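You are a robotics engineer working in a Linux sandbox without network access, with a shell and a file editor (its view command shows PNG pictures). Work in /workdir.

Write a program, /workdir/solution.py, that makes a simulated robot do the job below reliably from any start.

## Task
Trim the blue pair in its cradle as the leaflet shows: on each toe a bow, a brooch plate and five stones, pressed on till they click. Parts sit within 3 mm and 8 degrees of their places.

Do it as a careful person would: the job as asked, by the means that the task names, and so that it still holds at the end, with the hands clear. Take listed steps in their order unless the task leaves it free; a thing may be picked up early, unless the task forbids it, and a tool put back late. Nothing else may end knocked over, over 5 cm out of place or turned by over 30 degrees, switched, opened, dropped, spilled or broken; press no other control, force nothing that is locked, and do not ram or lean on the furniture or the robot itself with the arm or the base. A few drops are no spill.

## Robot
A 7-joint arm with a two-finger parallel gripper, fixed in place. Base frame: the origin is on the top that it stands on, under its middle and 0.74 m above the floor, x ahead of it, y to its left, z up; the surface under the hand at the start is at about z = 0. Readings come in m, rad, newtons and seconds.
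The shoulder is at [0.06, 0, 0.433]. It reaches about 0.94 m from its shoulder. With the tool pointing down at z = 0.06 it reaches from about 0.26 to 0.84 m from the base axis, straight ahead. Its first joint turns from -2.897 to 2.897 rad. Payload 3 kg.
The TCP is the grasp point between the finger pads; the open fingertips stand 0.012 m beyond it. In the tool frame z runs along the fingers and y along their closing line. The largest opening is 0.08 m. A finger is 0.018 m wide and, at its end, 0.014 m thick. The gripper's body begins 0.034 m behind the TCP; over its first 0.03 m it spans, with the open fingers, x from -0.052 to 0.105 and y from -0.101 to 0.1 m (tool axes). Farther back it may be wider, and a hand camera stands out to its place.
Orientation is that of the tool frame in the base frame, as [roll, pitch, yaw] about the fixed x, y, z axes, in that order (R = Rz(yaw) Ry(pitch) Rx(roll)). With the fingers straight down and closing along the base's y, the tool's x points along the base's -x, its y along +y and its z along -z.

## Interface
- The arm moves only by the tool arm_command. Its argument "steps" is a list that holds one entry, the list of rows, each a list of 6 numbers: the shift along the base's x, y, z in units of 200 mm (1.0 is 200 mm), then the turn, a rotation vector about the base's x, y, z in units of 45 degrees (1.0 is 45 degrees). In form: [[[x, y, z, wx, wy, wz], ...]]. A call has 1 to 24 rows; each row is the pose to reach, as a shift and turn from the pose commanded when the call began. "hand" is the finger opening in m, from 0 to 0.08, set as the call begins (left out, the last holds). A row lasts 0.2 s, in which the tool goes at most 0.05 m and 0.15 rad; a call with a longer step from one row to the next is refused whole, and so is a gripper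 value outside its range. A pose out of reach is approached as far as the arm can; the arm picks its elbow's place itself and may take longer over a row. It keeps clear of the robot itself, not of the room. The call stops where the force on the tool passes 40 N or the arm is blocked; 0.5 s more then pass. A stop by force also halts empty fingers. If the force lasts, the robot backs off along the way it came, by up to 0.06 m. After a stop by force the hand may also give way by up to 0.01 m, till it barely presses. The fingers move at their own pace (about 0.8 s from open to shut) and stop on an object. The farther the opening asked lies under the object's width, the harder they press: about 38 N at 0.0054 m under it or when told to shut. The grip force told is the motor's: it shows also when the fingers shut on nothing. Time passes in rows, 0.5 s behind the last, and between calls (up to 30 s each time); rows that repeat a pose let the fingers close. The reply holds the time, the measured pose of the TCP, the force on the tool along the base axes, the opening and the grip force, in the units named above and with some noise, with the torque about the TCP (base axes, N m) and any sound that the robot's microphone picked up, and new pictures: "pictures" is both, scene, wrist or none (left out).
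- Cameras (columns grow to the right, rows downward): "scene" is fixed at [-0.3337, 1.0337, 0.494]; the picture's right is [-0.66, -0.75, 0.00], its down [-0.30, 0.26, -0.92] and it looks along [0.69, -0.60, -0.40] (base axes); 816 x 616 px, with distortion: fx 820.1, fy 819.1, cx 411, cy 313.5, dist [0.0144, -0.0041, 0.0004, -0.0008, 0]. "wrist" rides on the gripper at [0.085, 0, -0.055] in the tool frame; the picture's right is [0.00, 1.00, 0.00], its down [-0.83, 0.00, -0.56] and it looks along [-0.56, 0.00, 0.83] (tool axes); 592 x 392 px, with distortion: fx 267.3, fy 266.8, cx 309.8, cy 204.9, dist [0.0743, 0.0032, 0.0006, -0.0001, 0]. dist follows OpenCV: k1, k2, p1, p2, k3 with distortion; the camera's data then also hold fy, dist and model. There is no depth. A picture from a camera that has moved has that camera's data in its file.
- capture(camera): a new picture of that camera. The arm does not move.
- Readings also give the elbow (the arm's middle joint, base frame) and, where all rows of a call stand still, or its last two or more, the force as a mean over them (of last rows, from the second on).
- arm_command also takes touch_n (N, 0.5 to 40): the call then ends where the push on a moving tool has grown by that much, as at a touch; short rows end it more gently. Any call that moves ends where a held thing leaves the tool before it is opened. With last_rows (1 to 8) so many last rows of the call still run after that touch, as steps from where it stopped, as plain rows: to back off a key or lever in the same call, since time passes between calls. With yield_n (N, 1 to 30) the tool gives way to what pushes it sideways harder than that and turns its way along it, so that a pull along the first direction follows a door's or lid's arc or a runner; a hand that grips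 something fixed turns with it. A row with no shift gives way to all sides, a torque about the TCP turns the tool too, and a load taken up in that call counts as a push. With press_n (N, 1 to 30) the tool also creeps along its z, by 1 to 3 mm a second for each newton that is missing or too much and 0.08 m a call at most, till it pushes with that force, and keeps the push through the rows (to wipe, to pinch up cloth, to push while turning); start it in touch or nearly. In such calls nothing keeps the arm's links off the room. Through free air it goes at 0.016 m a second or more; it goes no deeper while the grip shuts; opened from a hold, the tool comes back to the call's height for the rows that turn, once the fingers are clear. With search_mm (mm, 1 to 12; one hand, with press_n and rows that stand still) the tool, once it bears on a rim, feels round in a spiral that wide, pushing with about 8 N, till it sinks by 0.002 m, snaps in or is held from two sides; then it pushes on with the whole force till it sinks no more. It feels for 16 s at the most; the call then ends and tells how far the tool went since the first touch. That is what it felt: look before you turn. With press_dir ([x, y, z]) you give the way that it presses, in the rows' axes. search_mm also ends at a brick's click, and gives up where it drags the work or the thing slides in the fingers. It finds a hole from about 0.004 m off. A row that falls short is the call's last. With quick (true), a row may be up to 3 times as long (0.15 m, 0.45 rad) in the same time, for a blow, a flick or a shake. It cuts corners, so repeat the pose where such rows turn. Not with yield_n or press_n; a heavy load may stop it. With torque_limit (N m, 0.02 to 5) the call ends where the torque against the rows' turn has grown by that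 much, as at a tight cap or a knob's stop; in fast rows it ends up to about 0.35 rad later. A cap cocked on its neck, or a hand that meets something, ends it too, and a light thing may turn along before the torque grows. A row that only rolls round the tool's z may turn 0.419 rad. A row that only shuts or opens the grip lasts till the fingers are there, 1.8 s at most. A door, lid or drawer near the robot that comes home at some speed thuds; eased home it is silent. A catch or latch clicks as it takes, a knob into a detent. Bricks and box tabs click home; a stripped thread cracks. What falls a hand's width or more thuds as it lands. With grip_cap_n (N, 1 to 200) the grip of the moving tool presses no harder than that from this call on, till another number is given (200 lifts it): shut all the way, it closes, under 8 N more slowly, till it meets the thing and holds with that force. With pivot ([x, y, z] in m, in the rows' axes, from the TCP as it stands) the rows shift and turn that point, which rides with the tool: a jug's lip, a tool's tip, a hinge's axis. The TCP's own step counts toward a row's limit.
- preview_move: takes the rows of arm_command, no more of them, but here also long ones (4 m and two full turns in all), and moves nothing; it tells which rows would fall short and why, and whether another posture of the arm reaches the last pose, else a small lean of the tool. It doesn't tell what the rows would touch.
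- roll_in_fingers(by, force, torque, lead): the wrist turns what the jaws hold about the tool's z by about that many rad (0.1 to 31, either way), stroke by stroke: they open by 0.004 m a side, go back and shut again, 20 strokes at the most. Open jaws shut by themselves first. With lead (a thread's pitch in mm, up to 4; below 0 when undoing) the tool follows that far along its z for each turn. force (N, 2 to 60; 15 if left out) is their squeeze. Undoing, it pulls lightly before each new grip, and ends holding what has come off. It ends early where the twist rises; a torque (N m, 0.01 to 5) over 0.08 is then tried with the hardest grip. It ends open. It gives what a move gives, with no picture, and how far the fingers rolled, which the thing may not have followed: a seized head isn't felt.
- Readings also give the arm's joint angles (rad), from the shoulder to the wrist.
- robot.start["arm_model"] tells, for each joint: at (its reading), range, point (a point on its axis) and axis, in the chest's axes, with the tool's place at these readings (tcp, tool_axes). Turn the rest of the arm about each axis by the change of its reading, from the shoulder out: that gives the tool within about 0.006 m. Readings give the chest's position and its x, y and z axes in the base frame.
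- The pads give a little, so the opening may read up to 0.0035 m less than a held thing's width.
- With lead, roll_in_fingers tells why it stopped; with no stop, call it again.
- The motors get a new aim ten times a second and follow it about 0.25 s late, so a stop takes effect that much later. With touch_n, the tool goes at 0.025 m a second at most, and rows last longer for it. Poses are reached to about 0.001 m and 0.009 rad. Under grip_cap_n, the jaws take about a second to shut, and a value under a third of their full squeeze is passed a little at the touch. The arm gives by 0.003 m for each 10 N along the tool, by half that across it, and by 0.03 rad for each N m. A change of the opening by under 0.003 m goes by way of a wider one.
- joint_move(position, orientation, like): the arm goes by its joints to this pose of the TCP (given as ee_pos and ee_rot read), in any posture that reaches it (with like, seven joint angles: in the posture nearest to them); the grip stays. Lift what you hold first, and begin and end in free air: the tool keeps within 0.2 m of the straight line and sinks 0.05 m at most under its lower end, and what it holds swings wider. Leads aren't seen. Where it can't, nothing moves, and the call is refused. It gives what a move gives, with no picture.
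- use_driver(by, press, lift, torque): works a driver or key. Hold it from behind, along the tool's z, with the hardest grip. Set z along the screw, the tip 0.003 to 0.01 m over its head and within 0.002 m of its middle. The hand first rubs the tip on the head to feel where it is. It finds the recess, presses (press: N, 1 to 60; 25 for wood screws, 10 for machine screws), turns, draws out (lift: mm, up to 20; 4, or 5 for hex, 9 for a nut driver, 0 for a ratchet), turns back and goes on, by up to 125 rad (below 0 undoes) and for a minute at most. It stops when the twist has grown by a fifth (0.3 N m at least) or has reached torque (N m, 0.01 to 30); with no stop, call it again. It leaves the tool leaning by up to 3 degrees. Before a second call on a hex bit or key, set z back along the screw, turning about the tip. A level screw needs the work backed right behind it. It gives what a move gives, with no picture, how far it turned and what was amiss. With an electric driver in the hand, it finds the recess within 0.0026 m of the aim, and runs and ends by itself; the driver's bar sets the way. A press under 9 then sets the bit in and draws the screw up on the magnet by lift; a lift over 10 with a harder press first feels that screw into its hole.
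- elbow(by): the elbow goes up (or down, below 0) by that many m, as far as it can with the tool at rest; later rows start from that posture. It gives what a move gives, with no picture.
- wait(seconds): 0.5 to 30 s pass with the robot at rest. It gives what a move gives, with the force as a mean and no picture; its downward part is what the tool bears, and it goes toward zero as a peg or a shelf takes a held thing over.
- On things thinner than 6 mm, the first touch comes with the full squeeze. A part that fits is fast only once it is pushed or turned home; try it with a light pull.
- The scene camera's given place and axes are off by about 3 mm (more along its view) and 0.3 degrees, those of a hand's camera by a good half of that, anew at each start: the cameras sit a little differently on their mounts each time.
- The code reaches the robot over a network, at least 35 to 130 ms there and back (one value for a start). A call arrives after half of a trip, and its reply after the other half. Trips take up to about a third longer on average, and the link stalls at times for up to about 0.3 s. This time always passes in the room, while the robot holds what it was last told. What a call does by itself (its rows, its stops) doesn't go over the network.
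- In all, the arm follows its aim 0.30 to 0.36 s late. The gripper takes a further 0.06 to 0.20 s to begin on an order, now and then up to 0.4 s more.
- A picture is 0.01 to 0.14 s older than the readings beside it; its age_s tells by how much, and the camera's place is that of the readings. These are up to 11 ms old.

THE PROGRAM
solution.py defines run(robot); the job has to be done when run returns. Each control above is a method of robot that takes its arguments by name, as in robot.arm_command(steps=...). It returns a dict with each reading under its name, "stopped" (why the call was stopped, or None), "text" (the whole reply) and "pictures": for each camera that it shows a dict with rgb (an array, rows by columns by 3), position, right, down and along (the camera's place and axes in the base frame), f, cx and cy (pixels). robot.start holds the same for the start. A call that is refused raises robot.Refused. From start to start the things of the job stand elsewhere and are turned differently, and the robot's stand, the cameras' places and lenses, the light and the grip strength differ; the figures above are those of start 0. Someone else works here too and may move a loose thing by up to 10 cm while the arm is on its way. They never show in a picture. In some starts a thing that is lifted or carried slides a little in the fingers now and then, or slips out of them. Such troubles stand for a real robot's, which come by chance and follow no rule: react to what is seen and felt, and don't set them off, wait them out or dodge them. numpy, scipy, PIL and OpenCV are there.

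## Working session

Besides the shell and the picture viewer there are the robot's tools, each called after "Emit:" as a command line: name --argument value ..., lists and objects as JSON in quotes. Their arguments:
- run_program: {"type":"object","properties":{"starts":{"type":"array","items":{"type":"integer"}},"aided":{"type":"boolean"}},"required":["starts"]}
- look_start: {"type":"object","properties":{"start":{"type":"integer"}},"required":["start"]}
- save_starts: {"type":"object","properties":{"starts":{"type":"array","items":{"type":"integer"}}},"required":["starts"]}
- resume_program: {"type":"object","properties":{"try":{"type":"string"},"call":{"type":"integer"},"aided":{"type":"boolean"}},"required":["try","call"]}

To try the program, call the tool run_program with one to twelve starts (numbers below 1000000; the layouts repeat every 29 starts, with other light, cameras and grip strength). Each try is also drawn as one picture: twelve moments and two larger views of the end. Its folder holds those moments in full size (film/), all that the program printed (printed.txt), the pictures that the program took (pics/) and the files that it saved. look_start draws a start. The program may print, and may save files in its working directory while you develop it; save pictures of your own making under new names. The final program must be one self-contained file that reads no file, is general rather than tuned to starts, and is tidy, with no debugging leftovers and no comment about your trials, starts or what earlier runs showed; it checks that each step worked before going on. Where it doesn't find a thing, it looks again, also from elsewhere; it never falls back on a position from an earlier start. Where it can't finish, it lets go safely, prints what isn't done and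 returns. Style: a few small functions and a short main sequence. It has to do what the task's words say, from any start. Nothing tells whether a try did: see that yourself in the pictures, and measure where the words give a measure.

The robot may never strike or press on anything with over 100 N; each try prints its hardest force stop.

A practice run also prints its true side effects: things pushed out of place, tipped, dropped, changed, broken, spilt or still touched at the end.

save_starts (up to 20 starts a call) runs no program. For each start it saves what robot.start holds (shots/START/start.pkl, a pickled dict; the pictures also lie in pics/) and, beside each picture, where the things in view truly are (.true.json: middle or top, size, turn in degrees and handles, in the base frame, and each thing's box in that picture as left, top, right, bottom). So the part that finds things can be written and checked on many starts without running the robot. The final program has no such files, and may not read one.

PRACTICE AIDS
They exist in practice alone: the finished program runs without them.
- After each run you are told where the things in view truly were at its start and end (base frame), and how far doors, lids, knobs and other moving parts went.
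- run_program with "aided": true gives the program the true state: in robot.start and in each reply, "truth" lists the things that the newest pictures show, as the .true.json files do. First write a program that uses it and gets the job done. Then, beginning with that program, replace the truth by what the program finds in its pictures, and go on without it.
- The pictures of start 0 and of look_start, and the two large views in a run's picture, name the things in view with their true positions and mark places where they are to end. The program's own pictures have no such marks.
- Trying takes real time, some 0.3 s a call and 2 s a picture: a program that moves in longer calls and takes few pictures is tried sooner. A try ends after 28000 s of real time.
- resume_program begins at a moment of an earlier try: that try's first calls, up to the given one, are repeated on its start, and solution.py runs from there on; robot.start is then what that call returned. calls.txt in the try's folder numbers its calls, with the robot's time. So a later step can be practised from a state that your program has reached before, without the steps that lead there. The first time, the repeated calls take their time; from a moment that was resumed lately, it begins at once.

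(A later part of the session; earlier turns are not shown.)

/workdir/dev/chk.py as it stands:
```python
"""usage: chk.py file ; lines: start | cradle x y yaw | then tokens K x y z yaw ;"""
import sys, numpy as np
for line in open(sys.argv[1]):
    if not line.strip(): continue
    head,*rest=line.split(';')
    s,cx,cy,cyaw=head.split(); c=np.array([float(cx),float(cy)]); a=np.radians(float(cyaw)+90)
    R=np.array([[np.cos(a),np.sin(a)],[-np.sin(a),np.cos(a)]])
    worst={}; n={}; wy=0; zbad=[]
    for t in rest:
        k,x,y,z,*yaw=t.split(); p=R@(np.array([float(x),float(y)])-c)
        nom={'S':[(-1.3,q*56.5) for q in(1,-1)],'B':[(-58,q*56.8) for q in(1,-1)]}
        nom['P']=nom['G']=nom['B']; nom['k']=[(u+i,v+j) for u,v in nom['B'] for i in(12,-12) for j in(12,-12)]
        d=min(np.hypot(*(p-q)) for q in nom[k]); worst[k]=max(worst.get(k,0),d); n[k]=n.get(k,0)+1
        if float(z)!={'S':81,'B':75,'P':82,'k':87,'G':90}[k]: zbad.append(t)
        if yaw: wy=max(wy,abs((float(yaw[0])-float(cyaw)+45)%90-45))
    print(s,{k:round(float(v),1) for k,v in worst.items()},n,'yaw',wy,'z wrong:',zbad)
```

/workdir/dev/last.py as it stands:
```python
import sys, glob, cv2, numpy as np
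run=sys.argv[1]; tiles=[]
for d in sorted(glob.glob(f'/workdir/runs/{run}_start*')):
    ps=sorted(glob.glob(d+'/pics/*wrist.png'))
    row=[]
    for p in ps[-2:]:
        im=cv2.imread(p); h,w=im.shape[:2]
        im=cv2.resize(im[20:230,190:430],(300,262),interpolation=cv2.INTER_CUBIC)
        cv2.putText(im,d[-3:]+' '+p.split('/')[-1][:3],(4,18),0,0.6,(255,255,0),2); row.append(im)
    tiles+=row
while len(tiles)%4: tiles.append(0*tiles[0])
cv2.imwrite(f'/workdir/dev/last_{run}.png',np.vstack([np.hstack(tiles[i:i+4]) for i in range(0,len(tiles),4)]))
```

Emit:
run_program --starts '[426,427,428,429,430,431,432,433,434,435]'

```text
start 426: the program ran to its end; ended at 644 s after 343 calls; force stops 0; side effects: none; picture: runs/039_start426/film.png
truly, at the start (base frame, m): shoe cradle middle [0.491, -0.039, 0.027], turned -135.0 degrees; blue left shoe middle [0.288, -0.291, 0.063], turned 41.0 degrees; blue right shoe middle [0.331, -0.19, 0.063], turned 45.0 degrees; white bow middle [0.643, 0.318, 0.024], turned -135.0 degrees; gold brooch plate middle [0.745, 0.217, 0.025], turned -135.0 degrees; white bow middle [0.692, 0.27, 0.024], turned -135.0 degrees; gold brooch plate middle [0.797, 0.165, 0.025], turned -135.0 degrees; pink stone middle [0.646, 0.048, 0.015], turned -83.0 degrees; pink stone middle [0.524, 0.237, 0.015], turned -123.0 degrees; pink stone middle [0.563, 0.252, 0.015], turned 50.0 degrees; pink stone middle [0.578, 0.088, 0.015], turned -137.0 degrees; green centre stone middle [0.475, 0.185, 0.018], turned 114.0 degrees; pink stone middle [0.38, 0.138, 0.015], turned 77.0 degrees; pink stone middle [0.689, -0.017, 0.015], turned -72.0 degrees; pink stone middle [0.456, 0.365, 0.006], turned -1.0 degrees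; pink stone middle [0.393, 0.091, 0.015], turned 63.0 degrees
truly, at the end (base frame, m): shoe cradle middle [0.492, -0.038, 0.027], turned -135.0 degrees; blue left shoe middle [0.451, -0.077, 0.081], turned 45.0 degrees; blue right shoe middle [0.53, 0.003, 0.081], turned 44.0 degrees; white bow middle [0.41, -0.037, 0.075], turned -136.0 degrees; gold brooch plate middle [0.411, -0.037, 0.082], turned -46.0 degrees; white bow middle [0.491, 0.043, 0.075], turned -136.0 degrees; gold brooch plate middle [0.491, 0.043, 0.082], turned -46.0 degrees; pink stone middle [0.474, 0.043, 0.087], turned 5.0 degrees; pink stone middle [0.394, -0.037, 0.087], turned -137.0 degrees; pink stone middle [0.411, -0.02, 0.087], turned -10.0 degrees; green centre stone middle [0.411, -0.037, 0.09], turned 68.0 degrees; pink stone middle [0.491, 0.026, 0.087], turned 47.0 degrees; pink stone middle [0.492, 0.06, 0.087], turned 48.0 degrees; pink stone middle [0.428, -0.037, 0.087], turned 43.0 degrees; pink stone middle [0.508, 0.043, 0.087], turned 75.0 degrees; green centre stone middle [0.491, 0.043, 0.09], turned 116.0 degrees
Both shoes are trimmed.

start 427: the program ran to its end; ended at 673 s after 372 calls; force stops 0; side effects: none; picture: runs/039_start427/film.png
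truly, at the start (base frame, m): shoe cradle middle [0.375, 0.32, 0.027], turned -90.0 degrees; blue left shoe middle [0.368, -0.015, 0.063], turned 90.0 degrees; blue right shoe middle [0.368, 0.1, 0.063], turned 90.0 degrees; white bow middle [0.23, 0.68, 0.024], turned -90.0 degrees; gold brooch plate middle [0.373, 0.68, 0.025], turned -90.0 degrees; white bow middle [0.298, 0.68, 0.024], turned -90.0 degrees; gold brooch plate middle [0.447, 0.68, 0.025], turned -90.0 degrees; pink stone middle [0.316, 0.601, 0.015], turned -8.0 degrees; pink stone middle [0.271, 0.618, 0.015], turned 127.0 degrees; pink stone middle [0.418, 0.624, 0.015], turned -65.0 degrees; pink stone middle [0.147, 0.466, 0.006], turned 38.0 degrees; green centre stone middle [0.352, 0.548, 0.018], turned 9.0 degrees; pink stone middle [0.207, 0.454, 0.015], turned -5.0 degrees; pink stone middle [0.505, 0.557, 0.015], turned -84.0 degrees; pink stone middle [0.458, 0.569, 0.015], turned -176.0 degrees; pink stone middle [0.516, 0.456, 0.015], turned 68.0 degrees
truly, at the end (base frame, m): shoe cradle middle [0.375, 0.32, 0.027], turned -90.0 degrees; blue left shoe middle [0.372, 0.264, 0.081], turned 91.0 degrees; blue right shoe middle [0.374, 0.376, 0.081], turned 90.0 degrees; white bow middle [0.316, 0.264, 0.075], turned -89.0 degrees; gold brooch plate middle [0.315, 0.263, 0.082], turned -180.0 degrees; white bow middle [0.318, 0.377, 0.075], turned -89.0 degrees; gold brooch plate middle [0.318, 0.377, 0.082], turned -89.0 degrees; pink stone middle [0.33, 0.389, 0.087], turned -23.0 degrees; pink stone middle [0.303, 0.251, 0.087], turned 70.0 degrees; pink stone middle [0.33, 0.365, 0.087], turned 11.0 degrees; pink stone middle [0.327, 0.276, 0.087], turned -83.0 degrees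; green centre stone middle [0.317, 0.377, 0.09], turned -5.0 degrees; pink stone middle [0.327, 0.252, 0.087], turned -4.0 degrees; pink stone middle [0.306, 0.365, 0.087], turned -53.0 degrees; pink stone middle [0.306, 0.389, 0.087], turned 126.0 degrees; pink stone middle [0.303, 0.275, 0.087], turned -155.0 degrees
Both shoes are trimmed.

start 428: the program ran to its end; ended at 590 s after 356 calls; force stops 0; side effects: none; picture: runs/039_start428/film.png
truly, at the start (base frame, m): shoe cradle middle [0.375, 0.22, 0.027], turned -90.0 degrees; blue left shoe middle [0.368, -0.115, 0.063], turned 90.0 degrees; blue right shoe middle [0.368, 0.0, 0.063], turned 90.0 degrees; white bow middle [0.23, 0.58, 0.024], turned -90.0 degrees; gold brooch plate middle [0.373, 0.58, 0.025], turned -90.0 degrees; white bow middle [0.298, 0.58, 0.024], turned -90.0 degrees; gold brooch plate middle [0.447, 0.58, 0.025], turned -90.0 degrees; pink stone middle [0.157, 0.514, 0.015], turned 128.0 degrees; pink stone middle [0.456, 0.418, 0.015], turned 130.0 degrees; pink stone middle [0.428, 0.64, 0.015], turned 129.0 degrees; pink stone middle [0.516, 0.5, 0.015], turned -1.0 degrees; green centre stone middle [0.283, 0.067, 0.018], turned -15.0 degrees; pink stone middle [0.519, 0.369, 0.015], turned -27.0 degrees; pink stone middle [0.16, 0.415, 0.015], turned -179.0 degrees; pink stone middle [0.241, 0.657, 0.015], turned -131.0 degrees; pink stone middle [0.359, 0.426, 0.015], turned 64.0 degrees
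truly, at the end (base frame, m): shoe cradle middle [0.375, 0.22, 0.027], turned -90.0 degrees; blue left shoe middle [0.372, 0.165, 0.081], turned 90.0 degrees; blue right shoe middle [0.374, 0.276, 0.081], turned 89.0 degrees; white bow middle [0.316, 0.165, 0.075], turned -90.0 degrees; gold brooch plate middle [0.315, 0.165, 0.082], turned 0.0 degrees; white bow middle [0.317, 0.278, 0.075], turned -91.0 degrees; gold brooch plate middle [0.318, 0.278, 0.082], turned -2.0 degrees; pink stone middle [0.303, 0.153, 0.087], turned 174.0 degrees; pink stone middle [0.327, 0.177, 0.087], turned 176.0 degrees; pink stone middle [0.33, 0.289, 0.087], turned 127.0 degrees; pink stone middle [0.305, 0.266, 0.087], turned 26.0 degrees; green centre stone middle [0.317, 0.277, 0.09], turned -2.0 degrees; pink stone middle [0.306, 0.29, 0.087], turned -73.0 degrees; pink stone middle [0.329, 0.265, 0.087], turned 180.0 degrees; pink stone middle [0.303, 0.177, 0.087], turned -12.0 degrees; green centre stone middle [0.315, 0.165, 0.09], turned -54.0 degrees
Both shoes are trimmed.

start 429: the program ran to its end; ended at 674 s after 364 calls; force stops 0; side effects: none; picture: runs/039_start429/film.png
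truly, at the start (base frame, m): shoe cradle middle [0.459, -0.056, 0.027], turned 38.0 degrees; blue left shoe middle [0.223, -0.293, 0.063], turned 41.0 degrees; blue right shoe middle [0.331, -0.19, 0.063], turned 45.0 degrees; white bow middle [0.644, 0.318, 0.024], turned -135.0 degrees; gold brooch plate middle [0.745, 0.217, 0.025], turned -135.0 degrees; white bow middle [0.692, 0.27, 0.024], turned -135.0 degrees; gold brooch plate middle [0.797, 0.165, 0.025], turned -135.0 degrees; pink stone middle [0.704, 0.141, 0.015], turned -161.0 degrees; pink stone middle [0.806, 0.093, 0.015], turned -38.0 degrees; pink stone middle [0.709, 0.091, 0.015], turned 153.0 degrees; pink stone middle [0.693, -0.016, 0.015], turned 115.0 degrees; green centre stone middle [0.638, -0.01, 0.018], turned 124.0 degrees; pink stone middle [0.631, 0.076, 0.015], turned -88.0 degrees; pink stone middle [0.711, 0.008, 0.015], turned 174.0 degrees; pink stone middle [0.563, 0.262, 0.015], turned 124.0 degrees; pink stone middle [0.477, 0.245, 0.015], turned 52.0 degrees
truly, at the end (base frame, m): shoe cradle middle [0.459, -0.056, 0.027], turned 38.0 degrees; blue left shoe middle [0.503, -0.023, 0.081], turned -142.0 degrees; blue right shoe middle [0.416, -0.093, 0.081], turned -142.0 degrees; white bow middle [0.538, -0.067, 0.075], turned -142.0 degrees; gold brooch plate middle [0.538, -0.068, 0.082], turned -54.0 degrees; white bow middle [0.451, -0.137, 0.075], turned -141.0 degrees; gold brooch plate middle [0.451, -0.137, 0.082], turned 129.0 degrees; pink stone middle [0.434, -0.135, 0.087], turned -111.0 degrees; pink stone middle [0.449, -0.154, 0.087], turned 75.0 degrees; pink stone middle [0.453, -0.12, 0.087], turned 106.0 degrees; pink stone middle [0.541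, -0.051, 0.087], turned -87.0 degrees; green centre stone middle [0.451, -0.137, 0.09], turned 87.0 degrees; pink stone middle [0.555, -0.071, 0.087], turned -36.0 degrees; pink stone middle [0.468, -0.139, 0.087], turned 180.0 degrees; pink stone middle [0.535, -0.084, 0.087], turned 56.0 degrees; pink stone middle [0.521, -0.065, 0.087], turned 13.0 degrees
Both shoes are trimmed.

start 430: the program ran to its end; ended at 651 s after 390 calls; force stops 0; side effects: none; picture: runs/039_start430/film.png
truly, at the start (base frame, m): shoe cradle middle [0.375, 0.22, 0.027], turned -90.0 degrees; blue left shoe middle [0.368, -0.115, 0.063], turned 90.0 degrees; blue right shoe middle [0.386, 0.032, 0.063], turned -87.0 degrees; white bow middle [0.23, 0.58, 0.024], turned -90.0 degrees; gold brooch plate middle [0.373, 0.58, 0.025], turned -90.0 degrees; white bow middle [0.298, 0.58, 0.024], turned -90.0 degrees; gold brooch plate middle [0.447, 0.58, 0.025], turned -90.0 degrees; pink stone middle [0.414, 0.656, 0.015], turned -94.0 degrees; pink stone middle [0.216, 0.207, 0.015], turned 91.0 degrees; pink stone middle [0.46, 0.479, 0.015], turned 23.0 degrees; pink stone middle [0.51, 0.487, 0.015], turned 125.0 degrees; green centre stone middle [0.25, 0.421, 0.018], turned -56.0 degrees; pink stone middle [0.263, 0.663, 0.015], turned 47.0 degrees; pink stone middle [0.16, 0.305, 0.015], turned -170.0 degrees; pink stone middle [0.185, 0.563, 0.015], turned 176.0 degrees; pink stone middle [0.489, 0.517, 0.015], turned -12.0 degrees
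truly, at the end (base frame, m): shoe cradle middle [0.375, 0.22, 0.027], turned -90.0 degrees; blue left shoe middle [0.372, 0.165, 0.081], turned 91.0 degrees; blue right shoe middle [0.373, 0.275, 0.081], turned 90.0 degrees; white bow middle [0.316, 0.164, 0.075], turned -89.0 degrees; gold brooch plate middle [0.315, 0.164, 0.082], turned 179.0 degrees; white bow middle [0.316, 0.275, 0.075], turned -89.0 degrees; gold brooch plate middle [0.316, 0.276, 0.082], turned 180.0 degrees; pink stone middle [0.328, 0.264, 0.087], turned -156.0 degrees; pink stone middle [0.304, 0.176, 0.087], turned 82.0 degrees; pink stone middle [0.329, 0.288, 0.087], turned 155.0 degrees; green centre stone middle [0.316, 0.164, 0.09], turned -104.0 degrees; pink stone middle [0.304, 0.264, 0.087], turned 5.0 degrees; pink stone middle [0.303, 0.152, 0.087], turned 117.0 degrees; pink stone middle [0.328, 0.175, 0.087], turned 68.0 degrees; pink stone middle [0.305, 0.288, 0.087], turned 94.0 degrees; green centre stone middle [0.316, 0.275, 0.09], turned 93.0 degrees
Both shoes are trimmed.

start 431: the program ran to its end; ended at 815 s after 448 calls; force stops 0; side effects: none; picture: runs/039_start431/film.png
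truly, at the start (base frame, m): shoe cradle middle [0.375, 0.22, 0.027], turned -90.0 degrees; blue left shoe middle [0.321, -0.161, 0.063], turned 92.0 degrees; blue right shoe middle [0.42, -0.009, 0.063], turned 69.0 degrees; white bow middle [0.23, 0.58, 0.024], turned -90.0 degrees; gold brooch plate middle [0.373, 0.58, 0.025], turned -90.0 degrees; white bow middle [0.298, 0.58, 0.024], turned -90.0 degrees; gold brooch plate middle [0.447, 0.58, 0.025], turned -90.0 degrees; pink stone middle [0.148, 0.428, 0.006], turned -89.0 degrees; pink stone middle [0.389, 0.504, 0.015], turned -166.0 degrees; pink stone middle [0.237, 0.452, 0.015], turned 174.0 degrees; pink stone middle [0.367, 0.361, 0.015], turned 15.0 degrees; green centre stone middle [0.178, 0.224, 0.018], turned 96.0 degrees; pink stone middle [0.519, 0.443, 0.015], turned 3.0 degrees; pink stone middle [0.263, 0.48, 0.015], turned 153.0 degrees; pink stone middle [0.33, 0.402, 0.015], turned -160.0 degrees; pink stone middle [0.517, 0.415, 0.015], turned -89.0 degrees
truly, at the end (base frame, m): shoe cradle middle [0.375, 0.22, 0.027], turned -90.0 degrees; blue left shoe middle [0.374, 0.164, 0.081], turned 90.0 degrees; blue right shoe middle [0.373, 0.276, 0.081], turned 90.0 degrees; white bow middle [0.318, 0.164, 0.075], turned -90.0 degrees; gold brooch plate middle [0.317, 0.163, 0.082], turned -180.0 degrees; white bow middle [0.316, 0.277, 0.075], turned -90.0 degrees; gold brooch plate middle [0.317, 0.276, 0.082], turned -180.0 degrees; pink stone middle [0.305, 0.264, 0.087], turned 152.0 degrees; pink stone middle [0.329, 0.264, 0.087], turned 148.0 degrees; pink stone middle [0.329, 0.176, 0.087], turned 128.0 degrees; pink stone middle [0.305, 0.175, 0.087], turned -103.0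 degrees; green centre stone middle [0.316, 0.276, 0.09], turned 74.0 degrees; pink stone middle [0.305, 0.288, 0.087], turned 141.0 degrees; pink stone middle [0.305, 0.151, 0.087], turned -175.0 degrees; pink stone middle [0.329, 0.288, 0.087], turned 63.0 degrees; green centre stone middle [0.318, 0.164, 0.09], turned 57.0 degrees
Setback: the hand finds no room to grip the pink stone
solution.py:1272: UserWarning: Gimbal lock detected. Setting third angle to zero since it is not possible to uniquely determine all angles.
  key=lambda thing: promise(thing) - abs(polar(thing.place)[1] - 480) / 2000)
Setback: no pink stone was found
Setback: the centre stone is not between the fingers as it should be
Both shoes are trimmed.

start 432: the program ran to its end; ended at 620 s after 353 calls; force stops 0; side effects: none; picture: runs/039_start432/film.png
truly, at the start (base frame, m): shoe cradle middle [0.491, -0.039, 0.027], turned -135.0 degrees; blue left shoe middle [0.23, -0.318, 0.063], turned 36.0 degrees; blue right shoe middle [0.363, -0.244, 0.063], turned -125.0 degrees; white bow middle [0.644, 0.318, 0.024], turned -135.0 degrees; gold brooch plate middle [0.745, 0.217, 0.025], turned -135.0 degrees; white bow middle [0.692, 0.27, 0.024], turned -135.0 degrees; gold brooch plate middle [0.797, 0.165, 0.025], turned -135.0 degrees; pink stone middle [0.857, 0.235, 0.015], turned -40.0 degrees; pink stone middle [0.637, 0.124, 0.015], turned 121.0 degrees; pink stone middle [0.474, 0.273, 0.006], turned -146.0 degrees; pink stone middle [0.702, 0.044, 0.015], turned 172.0 degrees; green centre stone middle [0.398, 0.124, 0.018], turned 83.0 degrees; pink stone middle [0.648, 0.058, 0.015], turned 79.0 degrees; pink stone middle [0.367, 0.073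, 0.015], turned 26.0 degrees; pink stone middle [0.679, 0.027, 0.015], turned 144.0 degrees; pink stone middle [0.577, 0.141, 0.015], turned -14.0 degrees
truly, at the end (base frame, m): shoe cradle middle [0.491, -0.039, 0.027], turned -135.0 degrees; blue left shoe middle [0.45, -0.078, 0.081], turned 45.0 degrees; blue right shoe middle [0.529, 0.002, 0.081], turned 45.0 degrees; white bow middle [0.41, -0.038, 0.075], turned -135.0 degrees; gold brooch plate middle [0.409, -0.037, 0.082], turned -47.0 degrees; white bow middle [0.489, 0.043, 0.075], turned -135.0 degrees; gold brooch plate middle [0.49, 0.042, 0.082], turned 135.0 degrees; pink stone middle [0.49, 0.025, 0.087], turned -130.0 degrees; pink stone middle [0.426, -0.038, 0.087], turned -165.0 degrees; pink stone middle [0.393, -0.037, 0.087], turned -119.0 degrees; pink stone middle [0.49, 0.059, 0.087], turned 157.0 degrees; green centre stone middle [0.41, -0.038, 0.09], turned 80.0 degrees; pink stone middle [0.41, -0.02, 0.087], turned -26.0 degrees; pink stone middle [0.473, 0.042, 0.087], turned 44.0 degrees; pink stone middle [0.507, 0.042, 0.087], turned 130.0 degrees; pink stone middle [0.409, -0.054, 0.087], turned -92.0 degrees
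Both shoes are trimmed.

start 433: the program ran to its end; ended at 711 s after 452 calls; force stops 0; side effects: none; picture: runs/039_start433/film.png
truly, at the start (base frame, m): shoe cradle middle [0.393, -0.088, 0.027], turned -135.0 degrees; blue left shoe middle [0.268, -0.382, 0.061], turned 42.0 degrees; blue right shoe middle [0.296, -0.225, 0.063], turned 45.0 degrees; white bow middle [0.608, 0.283, 0.024], turned -135.0 degrees; gold brooch plate middle [0.709, 0.182, 0.025], turned -135.0 degrees; white bow middle [0.656, 0.235, 0.024], turned -135.0 degrees; gold brooch plate middle [0.762, 0.129, 0.025], turned -135.0 degrees; pink stone middle [0.569, 0.133, 0.015], turned 44.0 degrees; pink stone middle [0.581, -0.055, 0.015], turned -24.0 degrees; pink stone middle [0.712, 0.282, 0.015], turned -180.0 degrees; pink stone middle [0.525, 0.068, 0.015], turned -107.0 degrees; green centre stone middle [0.317, 0.22, 0.009], turned 44.0 degrees; pink stone middle [0.675, 0.095, 0.015], turned 142.0 degrees; pink stone middle [0.75, 0.254, 0.015], turned 61.0 degrees; pink stone middle [0.553, 0.006, 0.015], turned 29.0 degrees; pink stone middle [0.628, 0.018, 0.015], turned -19.0 degrees
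truly, at the end (base frame, m): shoe cradle middle [0.393, -0.088, 0.027], turned -135.0 degrees; blue left shoe middle [0.353, -0.127, 0.081], turned 45.0 degrees; blue right shoe middle [0.431, -0.047, 0.081], turned 45.0 degrees; white bow middle [0.313, -0.087, 0.075], turned -135.0 degrees; gold brooch plate middle [0.312, -0.087, 0.082], turned 136.0 degrees; white bow middle [0.392, -0.007, 0.075], turned -132.0 degrees; gold brooch plate middle [0.392, -0.007, 0.082], turned 135.0 degrees; pink stone middle [0.313, -0.104, 0.087], turned 26.0 degrees; pink stone middle [0.295, -0.087, 0.087], turned -7.0 degrees; pink stone middle [0.375, -0.007, 0.087], turned 44.0 degrees; pink stone middle [0.312, -0.07, 0.087], turned 164.0 degrees; green centre stone middle [0.391, -0.007, 0.09], turned 29.0 degrees; pink stone middle [0.392, 0.01, 0.087], turned 108.0 degrees; pink stone middle [0.392, -0.024, 0.087], turned 47.0 degrees; pink stone middle [0.329, -0.087, 0.087], turned 12.0 degrees; pink stone middle [0.409, -0.007, 0.087], turned 24.0 degrees
Setback: no pink stone was found
Both shoes are trimmed.

start 434: the program ran to its end; ended at 635 s after 372 calls; force stops 0; side effects: none; picture: runs/039_start434/film.png
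truly, at the start (base frame, m): shoe cradle middle [0.562, 0.032, 0.027], turned -135.0 degrees; blue left shoe middle [0.349, -0.276, 0.063], turned 53.0 degrees; blue right shoe middle [0.395, -0.062, 0.063], turned 51.0 degrees; white bow middle [0.714, 0.389, 0.024], turned -135.0 degrees; gold brooch plate middle [0.815, 0.288, 0.025], turned -135.0 degrees; white bow middle [0.762, 0.341, 0.024], turned -135.0 degrees; gold brooch plate middle [0.868, 0.235, 0.025], turned -135.0 degrees; pink stone middle [0.409, 0.136, 0.015], turned 75.0 degrees; pink stone middle [0.651, 0.421, 0.015], turned -148.0 degrees; pink stone middle [0.762, 0.027, 0.015], turned 13.0 degrees; pink stone middle [0.788, 0.099, 0.015], turned -102.0 degrees; green centre stone middle [0.532, 0.384, 0.009], turned -128.0 degrees; pink stone middle [0.823, 0.153, 0.015], turned -123.0 degrees; pink stone middle [0.514, 0.265, 0.015], turned 35.0 degrees; pink stone middle [0.587, 0.267, 0.015], turned 39.0 degrees; pink stone middle [0.552, 0.273, 0.015], turned 134.0 degrees
truly, at the end (base frame, m): shoe cradle middle [0.562, 0.032, 0.027], turned -135.0 degrees; blue left shoe middle [0.522, -0.008, 0.081], turned 45.0 degrees; blue right shoe middle [0.599, 0.072, 0.081], turned 45.0 degrees; white bow middle [0.481, 0.032, 0.075], turned -135.0 degrees; gold brooch plate middle [0.481, 0.032, 0.082], turned 135.0 degrees; white bow middle [0.559, 0.112, 0.075], turned -136.0 degrees; gold brooch plate middle [0.559, 0.113, 0.082], turned 132.0 degrees; pink stone middle [0.481, 0.015, 0.087], turned 87.0 degrees; pink stone middle [0.56, 0.13, 0.087], turned -119.0 degrees; pink stone middle [0.498, 0.031, 0.087], turned -77.0 degrees; pink stone middle [0.542, 0.114, 0.087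], turned -15.0 degrees; green centre stone middle [0.481, 0.032, 0.09], turned -174.0 degrees; pink stone middle [0.558, 0.096, 0.087], turned -157.0 degrees; pink stone middle [0.481, 0.048, 0.087], turned 70.0 degrees; pink stone middle [0.576, 0.113, 0.087], turned -39.0 degrees; pink stone middle [0.464, 0.032, 0.087], turned 10.0 degrees
Both shoes are trimmed.

start 435: the program ran to its end; ended at 743 s after 416 calls; force stops 0; side effects: none; picture: runs/039_start435/film.png
truly, at the start (base frame, m): shoe cradle middle [0.375, 0.32, 0.027], turned -90.0 degrees; blue left shoe middle [0.413, -0.08, 0.063], turned -99.0 degrees; blue right shoe middle [0.466, 0.128, 0.061], turned 78.0 degrees; white bow middle [0.23, 0.68, 0.024], turned -90.0 degrees; gold brooch plate middle [0.373, 0.68, 0.025], turned -90.0 degrees; white bow middle [0.298, 0.68, 0.024], turned -90.0 degrees; gold brooch plate middle [0.447, 0.68, 0.025], turned -90.0 degrees; pink stone middle [0.232, 0.753, 0.015], turned 139.0 degrees; pink stone middle [0.458, 0.474, 0.015], turned -8.0 degrees; pink stone middle [0.187, 0.569, 0.015], turned 10.0 degrees; pink stone middle [0.243, 0.514, 0.015], turned 94.0 degrees; green centre stone middle [0.46, 0.565, 0.018], turned 128.0 degrees; pink stone middle [0.437, 0.614, 0.015], turned 60.0 degrees; pink stone middle [0.203, 0.762, 0.015], turned -1.0 degrees; pink stone middle [0.172, 0.701, 0.015], turned 135.0 degrees; pink stone middle [0.334, 0.464, 0.015], turned -113.0 degrees
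truly, at the end (base frame, m): shoe cradle middle [0.375, 0.32, 0.027], turned -90.0 degrees; blue left shoe middle [0.373, 0.263, 0.081], turned 90.0 degrees; blue right shoe middle [0.374, 0.377, 0.081], turned 91.0 degrees; white bow middle [0.316, 0.264, 0.075], turned -90.0 degrees; gold brooch plate middle [0.316, 0.263, 0.082], turned 0.0 degrees; white bow middle [0.317, 0.376, 0.075], turned -89.0 degrees; gold brooch plate middle [0.317, 0.376, 0.082], turned 180.0 degrees; pink stone middle [0.305, 0.388, 0.087], turned 128.0 degrees; pink stone middle [0.328, 0.275, 0.087], turned -56.0 degrees; pink stone middle [0.328, 0.251, 0.087], turned -94.0 degrees; pink stone middle [0.304, 0.251, 0.087], turned 34.0 degrees; green centre stone middle [0.317, 0.376, 0.09], turned 127.0 degrees; pink stone middle [0.329, 0.388, 0.087], turned 119.0 degrees; pink stone middle [0.305, 0.364, 0.087], turned 28.0 degrees; pink stone middle [0.329, 0.364, 0.087], turned 77.0 degrees; pink stone middle [0.304, 0.275, 0.087], turned -99.0 degrees
Setback: the arm was stopped: stopped in row 11: the held thing left the tool; the commanded pose is now the measured one
Both shoes are trimmed.
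```

```bash
cd /workdir && cat > dev/t039.txt <<'E'
426 492 -38 -135;S 451 -77 81 45;S 530 3 81 44;B 410 -37 75 -136;P 411 -37 82 -46;B 491 43 75 -136;P 491 43 82 -46;k 474 43 87;k 394 -37 87;k 411 -20 87;G 411 -37 90;k 491 26 87;k 492 60 87;k 428 -37 87;k 508 43 87;G 491 43 90
427 375 320 -90;S 372 264 81 91;S 374 376 81 90;B 316 264 75 -89;P 315 263 82 -180;B 318 377 75 -89;P 318 377 82 -89;k 330 389 87;k 303 251 87;k 330 365 87;k 327 276 87;G 317 377 90;k 327 252 87;k 306 365 87;k 306 389 87;k 303 275 87
428 375 220 -90;S 372 165 81 90;S 374 276 81 89;B 316 165 75 -90;P 315 165 82 0;B 317 278 75 -91;P 318 278 82 -2;k 303 153 87;k 327 177 87;k 330 289 87;k 305 266 87;G 317 277 90;k 306 290 87;k 329 265 87;k 303 177 87;G 315 165 90
429 459 -56 38;S 503 -23 81 -142;S 416 -93 81 -142;B 538 -67 75 -142;P 538 -68 82 -54;B 451 -137 75 -141;P 451 -137 82 129;k 434 -135 87;k 449 -154 87;k 453 -120 87;k 541 -51 87;G 451 -137 90;k 555 -71 87;k 468 -139 87;k 535 -84 87;k 521 -65 87
430 375 220 -90;S 372 165 81 91;S 373 275 81 90;B 316 164 75 -89;P 315 164 82 179;B 316 275 75 -89;P 316 276 82 180;k 328 264 87;k 304 176 87;k 329 288 87;G 316 164 90;k 304 264 87;k 303 152 87;k 328 175 87;k 305 288 87;G 316 275 90
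431 375 220 -90;S 374 164 81 90;S 373 276 81 90;B 318 164 75 -90;P 317 163 82 -180;B 316 277 75 -90;P 317 276 82 -180;k 305 264 87;k 329 264 87;k 329 176 87;k 305 175 87;G 316 276 90;k 305 288 87;k 305 151 87;k 329 288 87;G 318 164 90
432 491 -39 -135;S 450 -78 81 45;S 529 2 81 45;B 410 -38 75 -135;P 409 -37 82 -47;B 489 43 75 -135;P 490 42 82 135;k 490 25 87;k 426 -38 87;k 393 -37 87;k 490 59 87;G 410 -38 90;k 410 -20 87;k 473 42 87;k 507 42 87;k 409 -54 87
433 393 -88 -135;S 353 -127 81 45;S 431 -47 81 45;B 313 -87 75 -135;P 312 -87 82 136;B 392 -7 75 -132;P 392 -7 82 135;k 313 -104 87;k 295 -87 87;k 375 -7 87;k 312 -70 87;G 391 -7 90;k 392 10 87;k 392 -24 87;k 329 -87 87;k 409 -7 87
434 562 32 -135;S 522 -8 81 45;S 599 72 81 45;B 481 32 75 -135;P 481 32 82 135;B 559 112 75 -136;P 559 113 82 132;k 481 15 87;k 560 130 87;k 498 31 87;k 542 114 87;G 481 32 90;k 558 96 87;k 481 48 87;k 576 113 87;k 464 32 87
435 375 320 -90;S 373 263 81 90;S 374 377 81 91;B 316 264 75 -90;P 316 263 82 0;B 317 376 75 -89;P 317 376 82 180;k 305 388 87;k 328 275 87;k 328 251 87;k 304 251 87;G 317 376 90;k 329 388 87;k 305 364 87;k 329 364 87;k 304 275 87
E
python3 dev/chk.py dev/t039.txt; python3 dev/last.py 039; cat runs/039_start431/printed.txt; grep -n "as_euler" solution.py; sed -n 1255,1300p solution.py; grep -n "def polar" -A8 solution.py
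```

```text
426 {'S': 1.0, 'B': 0.8, 'P': 0.2, 'k': 0.9, 'G': 0.2} {'S': 2, 'B': 2, 'P': 2, 'k': 7, 'G': 2} yaw 1.0 z wrong: []
427 {'S': 1.8, 'B': 1.3, 'P': 2.0, 'k': 2.2, 'G': 0.2} {'S': 2, 'B': 2, 'P': 2, 'k': 8, 'G': 1} yaw 1.0 z wrong: []
428 {'S': 2.3, 'B': 2.1, 'P': 2.7, 'k': 2.7, 'G': 2.7} {'S': 2, 'B': 2, 'P': 2, 'k': 7, 'G': 2} yaw 2.0 z wrong: []
429 {'S': 1.5, 'B': 1.5, 'P': 1.9, 'k': 2.6, 'G': 1.1} {'S': 2, 'B': 2, 'P': 2, 'k': 8, 'G': 1} yaw 2.0 z wrong: []
430 {'S': 2.3, 'B': 2.1, 'P': 2.2, 'k': 2.2, 'G': 2.1} {'S': 2, 'B': 2, 'P': 2, 'k': 7, 'G': 2} yaw 1.0 z wrong: []
431 {'S': 0.9, 'B': 1.3, 'P': 0.8, 'k': 0.8, 'G': 1.3} {'S': 2, 'B': 2, 'P': 2, 'k': 7, 'G': 2} yaw 0 z wrong: []
432 {'S': 1.0, 'B': 1.4, 'P': 1.4, 'k': 1.4, 'G': 0.2} {'S': 2, 'B': 2, 'P': 2, 'k': 8, 'G': 1} yaw 2.0 z wrong: []
433 {'S': 1.0, 'B': 1.2, 'P': 0.2, 'k': 1.2, 'G': 1.2} {'S': 2, 'B': 2, 'P': 2, 'k': 8, 'G': 1} yaw 3.0 z wrong: []
434 {'S': 2.2, 'B': 2.5, 'P': 2.2, 'k': 3.2, 'G': 0.9} {'S': 2, 'B': 2, 'P': 2, 'k': 8, 'G': 1} yaw 3.0 z wrong: []
435 {'S': 0.9, 'B': 1.3, 'P': 1.0, 'k': 1.0, 'G': 0.8} {'S': 2, 'B': 2, 'P': 2, 'k': 8, 'G': 1} yaw 1.0 z wrong: []
Setback: the hand finds no room to grip the pink stone
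solution.py:1272: UserWarning: Gimbal lock detected. Setting third angle to zero since it is not possible to uniquely determine all angles.
  key=lambda thing: promise(thing) - abs(polar(thing.place)[1] - 480) / 2000)
Setback: no pink stone was found
Setback: the centre stone is not between the fingers as it should be
Both shoes are trimmed.
53:    return Rotation.from_matrix(place[:3, :3]).as_euler('ZYX', degrees=True)
740:        tool = Rotation.from_matrix(hand[:3, :3] * (-1, 1, -1)).as_euler('xyz')
    level = pose(*place[:2, 3], max(floors), heading(place))
    level, match = fit(kind.shape, level, views, (3, 3, 0, 2), 5)
    lead.kind, lead.local = kind, level if len(floors) == 1 and match > quality - 0.15 else place
    return [lead]


def locate(bench, kind):
    """A loose part of a kind, as a close look has just shown it."""
    def promise(thing):
        if thing.kind is not kind:
            return 0.5 * thing.score * (thing.score < 0.7)
        return min(thing.score, 0.7) + (thing.place[2, 3] > ALOFT)

    examine = examine_shoe if kind in SHOES else examine_flat if kind in FLATS else examine_small
    for _ in range(5):
        leads = bench.loose(*STONES) if kind in STONES else bench.loose(kind)
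        lead = max(leads, default=None,
                   key=lambda thing: promise(thing) - abs(polar(thing.place)[1] - 480) / 2000)
        if lead is None or promise(lead) == 0:
            break
        found = examine(bench, lead)
        for thing in found:
            if thing.kind is kind:
                return thing
        if not found:
            bench.barren.append(lead.place[:3, 3])
            bench.forget([lead])
            if lead.score > 0.5:
                break
    raise Setback(f'no {kind.name} was found')


# ---------------------------------------------------------------- handling parts

LEANS = (0, 8, -8, 15, -15, 22, -22, 32, 45)
NUDGES = ((0, 0), (0.3, 1.1), (0.3, -1.1), (1.5, 0), (-1.5, 0), (0, 2.2), (0, -2.2), (0.3, 0))


def grip_at(lean):
    """The hand's pose with its fingertips at the origin, leaning about their closing line."""
    hand = pose(pitch=lean)
    contact, lowest = (apply(hand, (x, 0, -TIP)) for x in (np.clip(lean / 4, -9, 9),
                                                           9 * np.sign(lean)))
    return pose(-contact[0], 0, -lowest[2]) @ hand


563:def polar(hand):
564-    """Azimuth, radius, height, twist, pitch and roll."""
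565-    x, y, _ = hand[:3, 3] - SHOULDER
566-    azimuth, (yaw, pitch, roll) = np.degrees(np.arctan2(y, x)), angles(hand)
567-    return np.array([azimuth, np.hypot(x, y), hand[2, 3], yaw - azimuth, pitch, roll])
568-
569-
570-def from_polar(azimuth, radius, z, twist, pitch, roll):
571-    """That pose, drawn in or pushed out as far as the arm's reach asks."""
--
638:    def polar(self, hand):
639-        """Polar pose with the twist by which the wrist gets there."""
640-        values = polar(hand)
641-        nearest = wrapped(values[3], self.wrist - 180)
642-        values[3] = nearest if TWIST[0] < nearest < TWIST[1] else wrapped(nearest, -135)
643-        return values
644-
645-    def effort(self, hand):
646-        """How unwelcome a pose is, for the wrist's way and strain and for nearness to the base."""
```

View /workdir/dev/last_039.png

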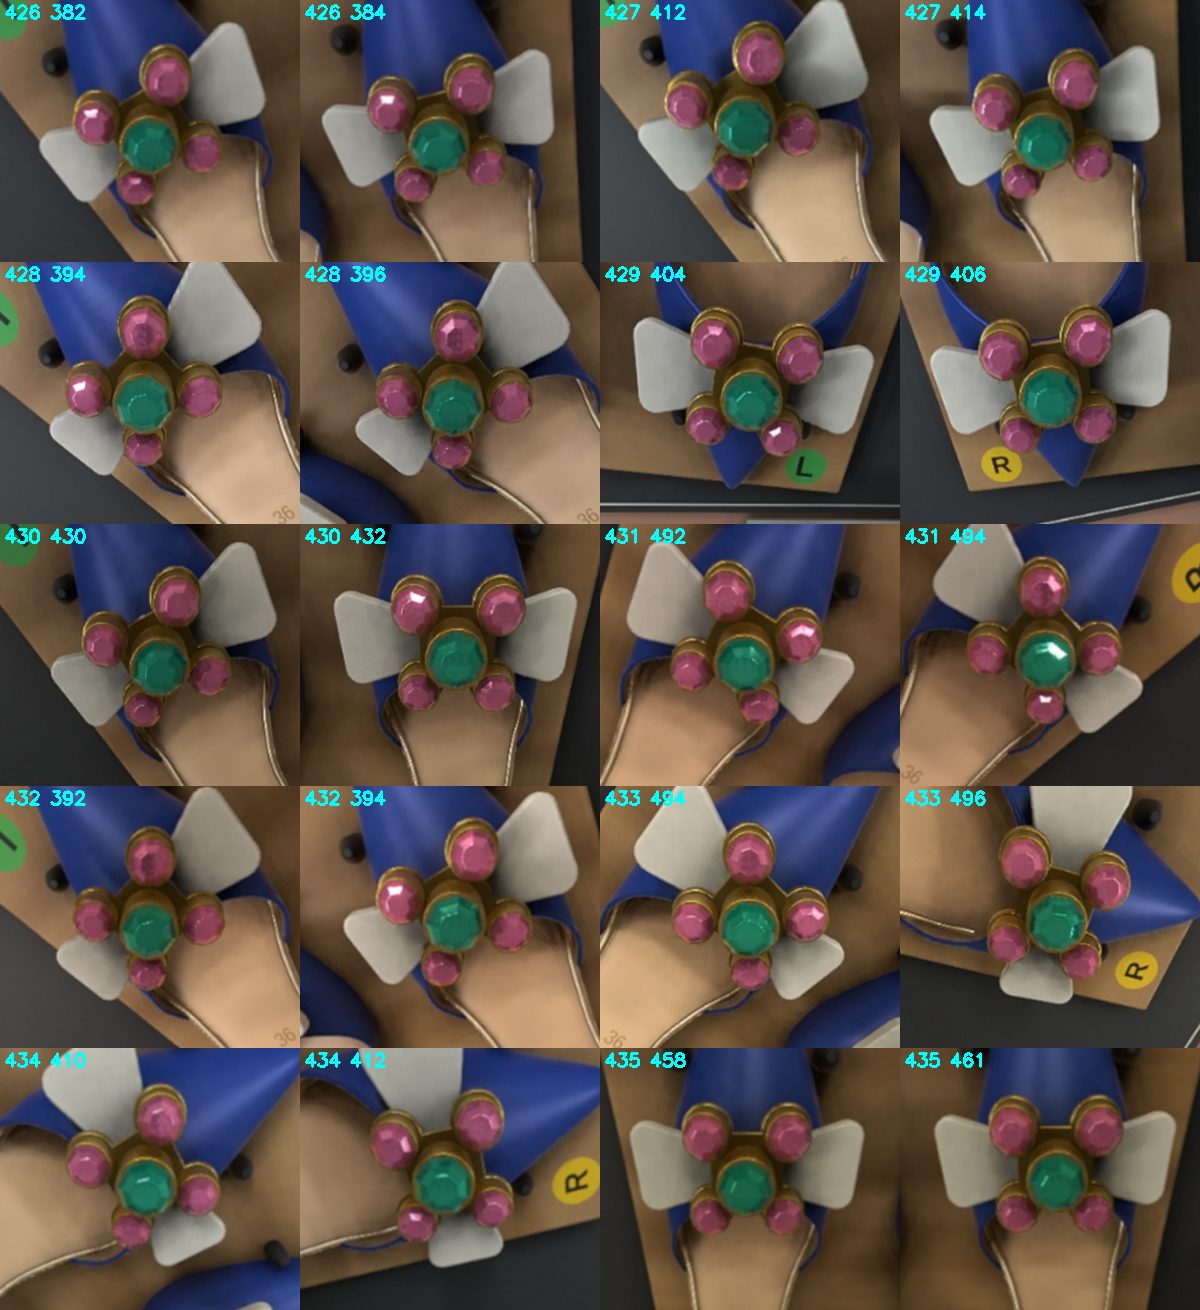

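```bash
cd /workdir && cat > dev/chk2.py <<'E'
"""Offsets of bow, plate and stones from their places on their own shoe."""
import sys, numpy as np
for line in open(sys.argv[1]):
    if not line.strip(): continue
    head,*rest=line.split(';'); T=[t.split() for t in rest]
    shoes=[(np.array([float(t[1]),float(t[2])]),np.radians(float(t[4])-90)) for t in T if t[0]=='S']
    worst={}
    for k,x,y,*_ in T:
        if k=='S': continue
        nom=[(-56.7+i,j) for i in(12,-12) for j in(12,-12)] if k=='k' else [(-56.7,0)]
        d=min(np.hypot(*(np.array([[np.cos(a),np.sin(a)],[-np.sin(a),np.cos(a)]])@(np.array([float(x),float(y)])-c)-q)) for c,a in shoes for q in nom)
        worst[k]=max(worst.get(k,0),d)
    print(head.split()[0],{k:round(float(v),1) for k,v in worst.items()})
E
python3 dev/chk2.py dev/t039.txt; head -5 runs/039_start431/calls.txt; ls runs/039_start431; for s in 431 433 435; do echo == $s; grep -n -i "thud\|stopped\|left the" runs/039_start$s/calls.txt | cut -c1-200 | head -8; done
```

```text
426 {'B': 0.9, 'P': 0.9, 'k': 1.3, 'G': 0.9}
427 {'B': 1.2, 'P': 1.2, 'k': 1.2, 'G': 1.0}
428 {'B': 1.1, 'P': 1.2, 'k': 0.9, 'G': 0.3}
429 {'B': 0.7, 'P': 0.7, 'k': 1.3, 'G': 0.7}
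430 {'B': 0.7, 'P': 1.0, 'k': 1.5, 'G': 0.7}
431 {'B': 1.0, 'P': 1.0, 'k': 1.0, 'G': 0.7}
432 {'B': 0.9, 'P': 1.3, 'k': 1.3, 'G': 0.1}
433 {'B': 1.1, 'P': 1.1, 'k': 1.1, 'G': 0.1}
434 {'B': 0.9, 'P': 0.9, 'k': 1.9, 'G': 0.9}
435 {'B': 1.0, 'P': 0.3, 'k': 0.6, 'G': 0.3}
1 0.2 s preview_move
2 0.3 s preview_move
3 3.6 s arm_command
4 4.0 s preview_move
5 4.1 s preview_move
calls.txt
film
film.png
pics
printed.txt
solution.py
== 431
== 433
== 435
```

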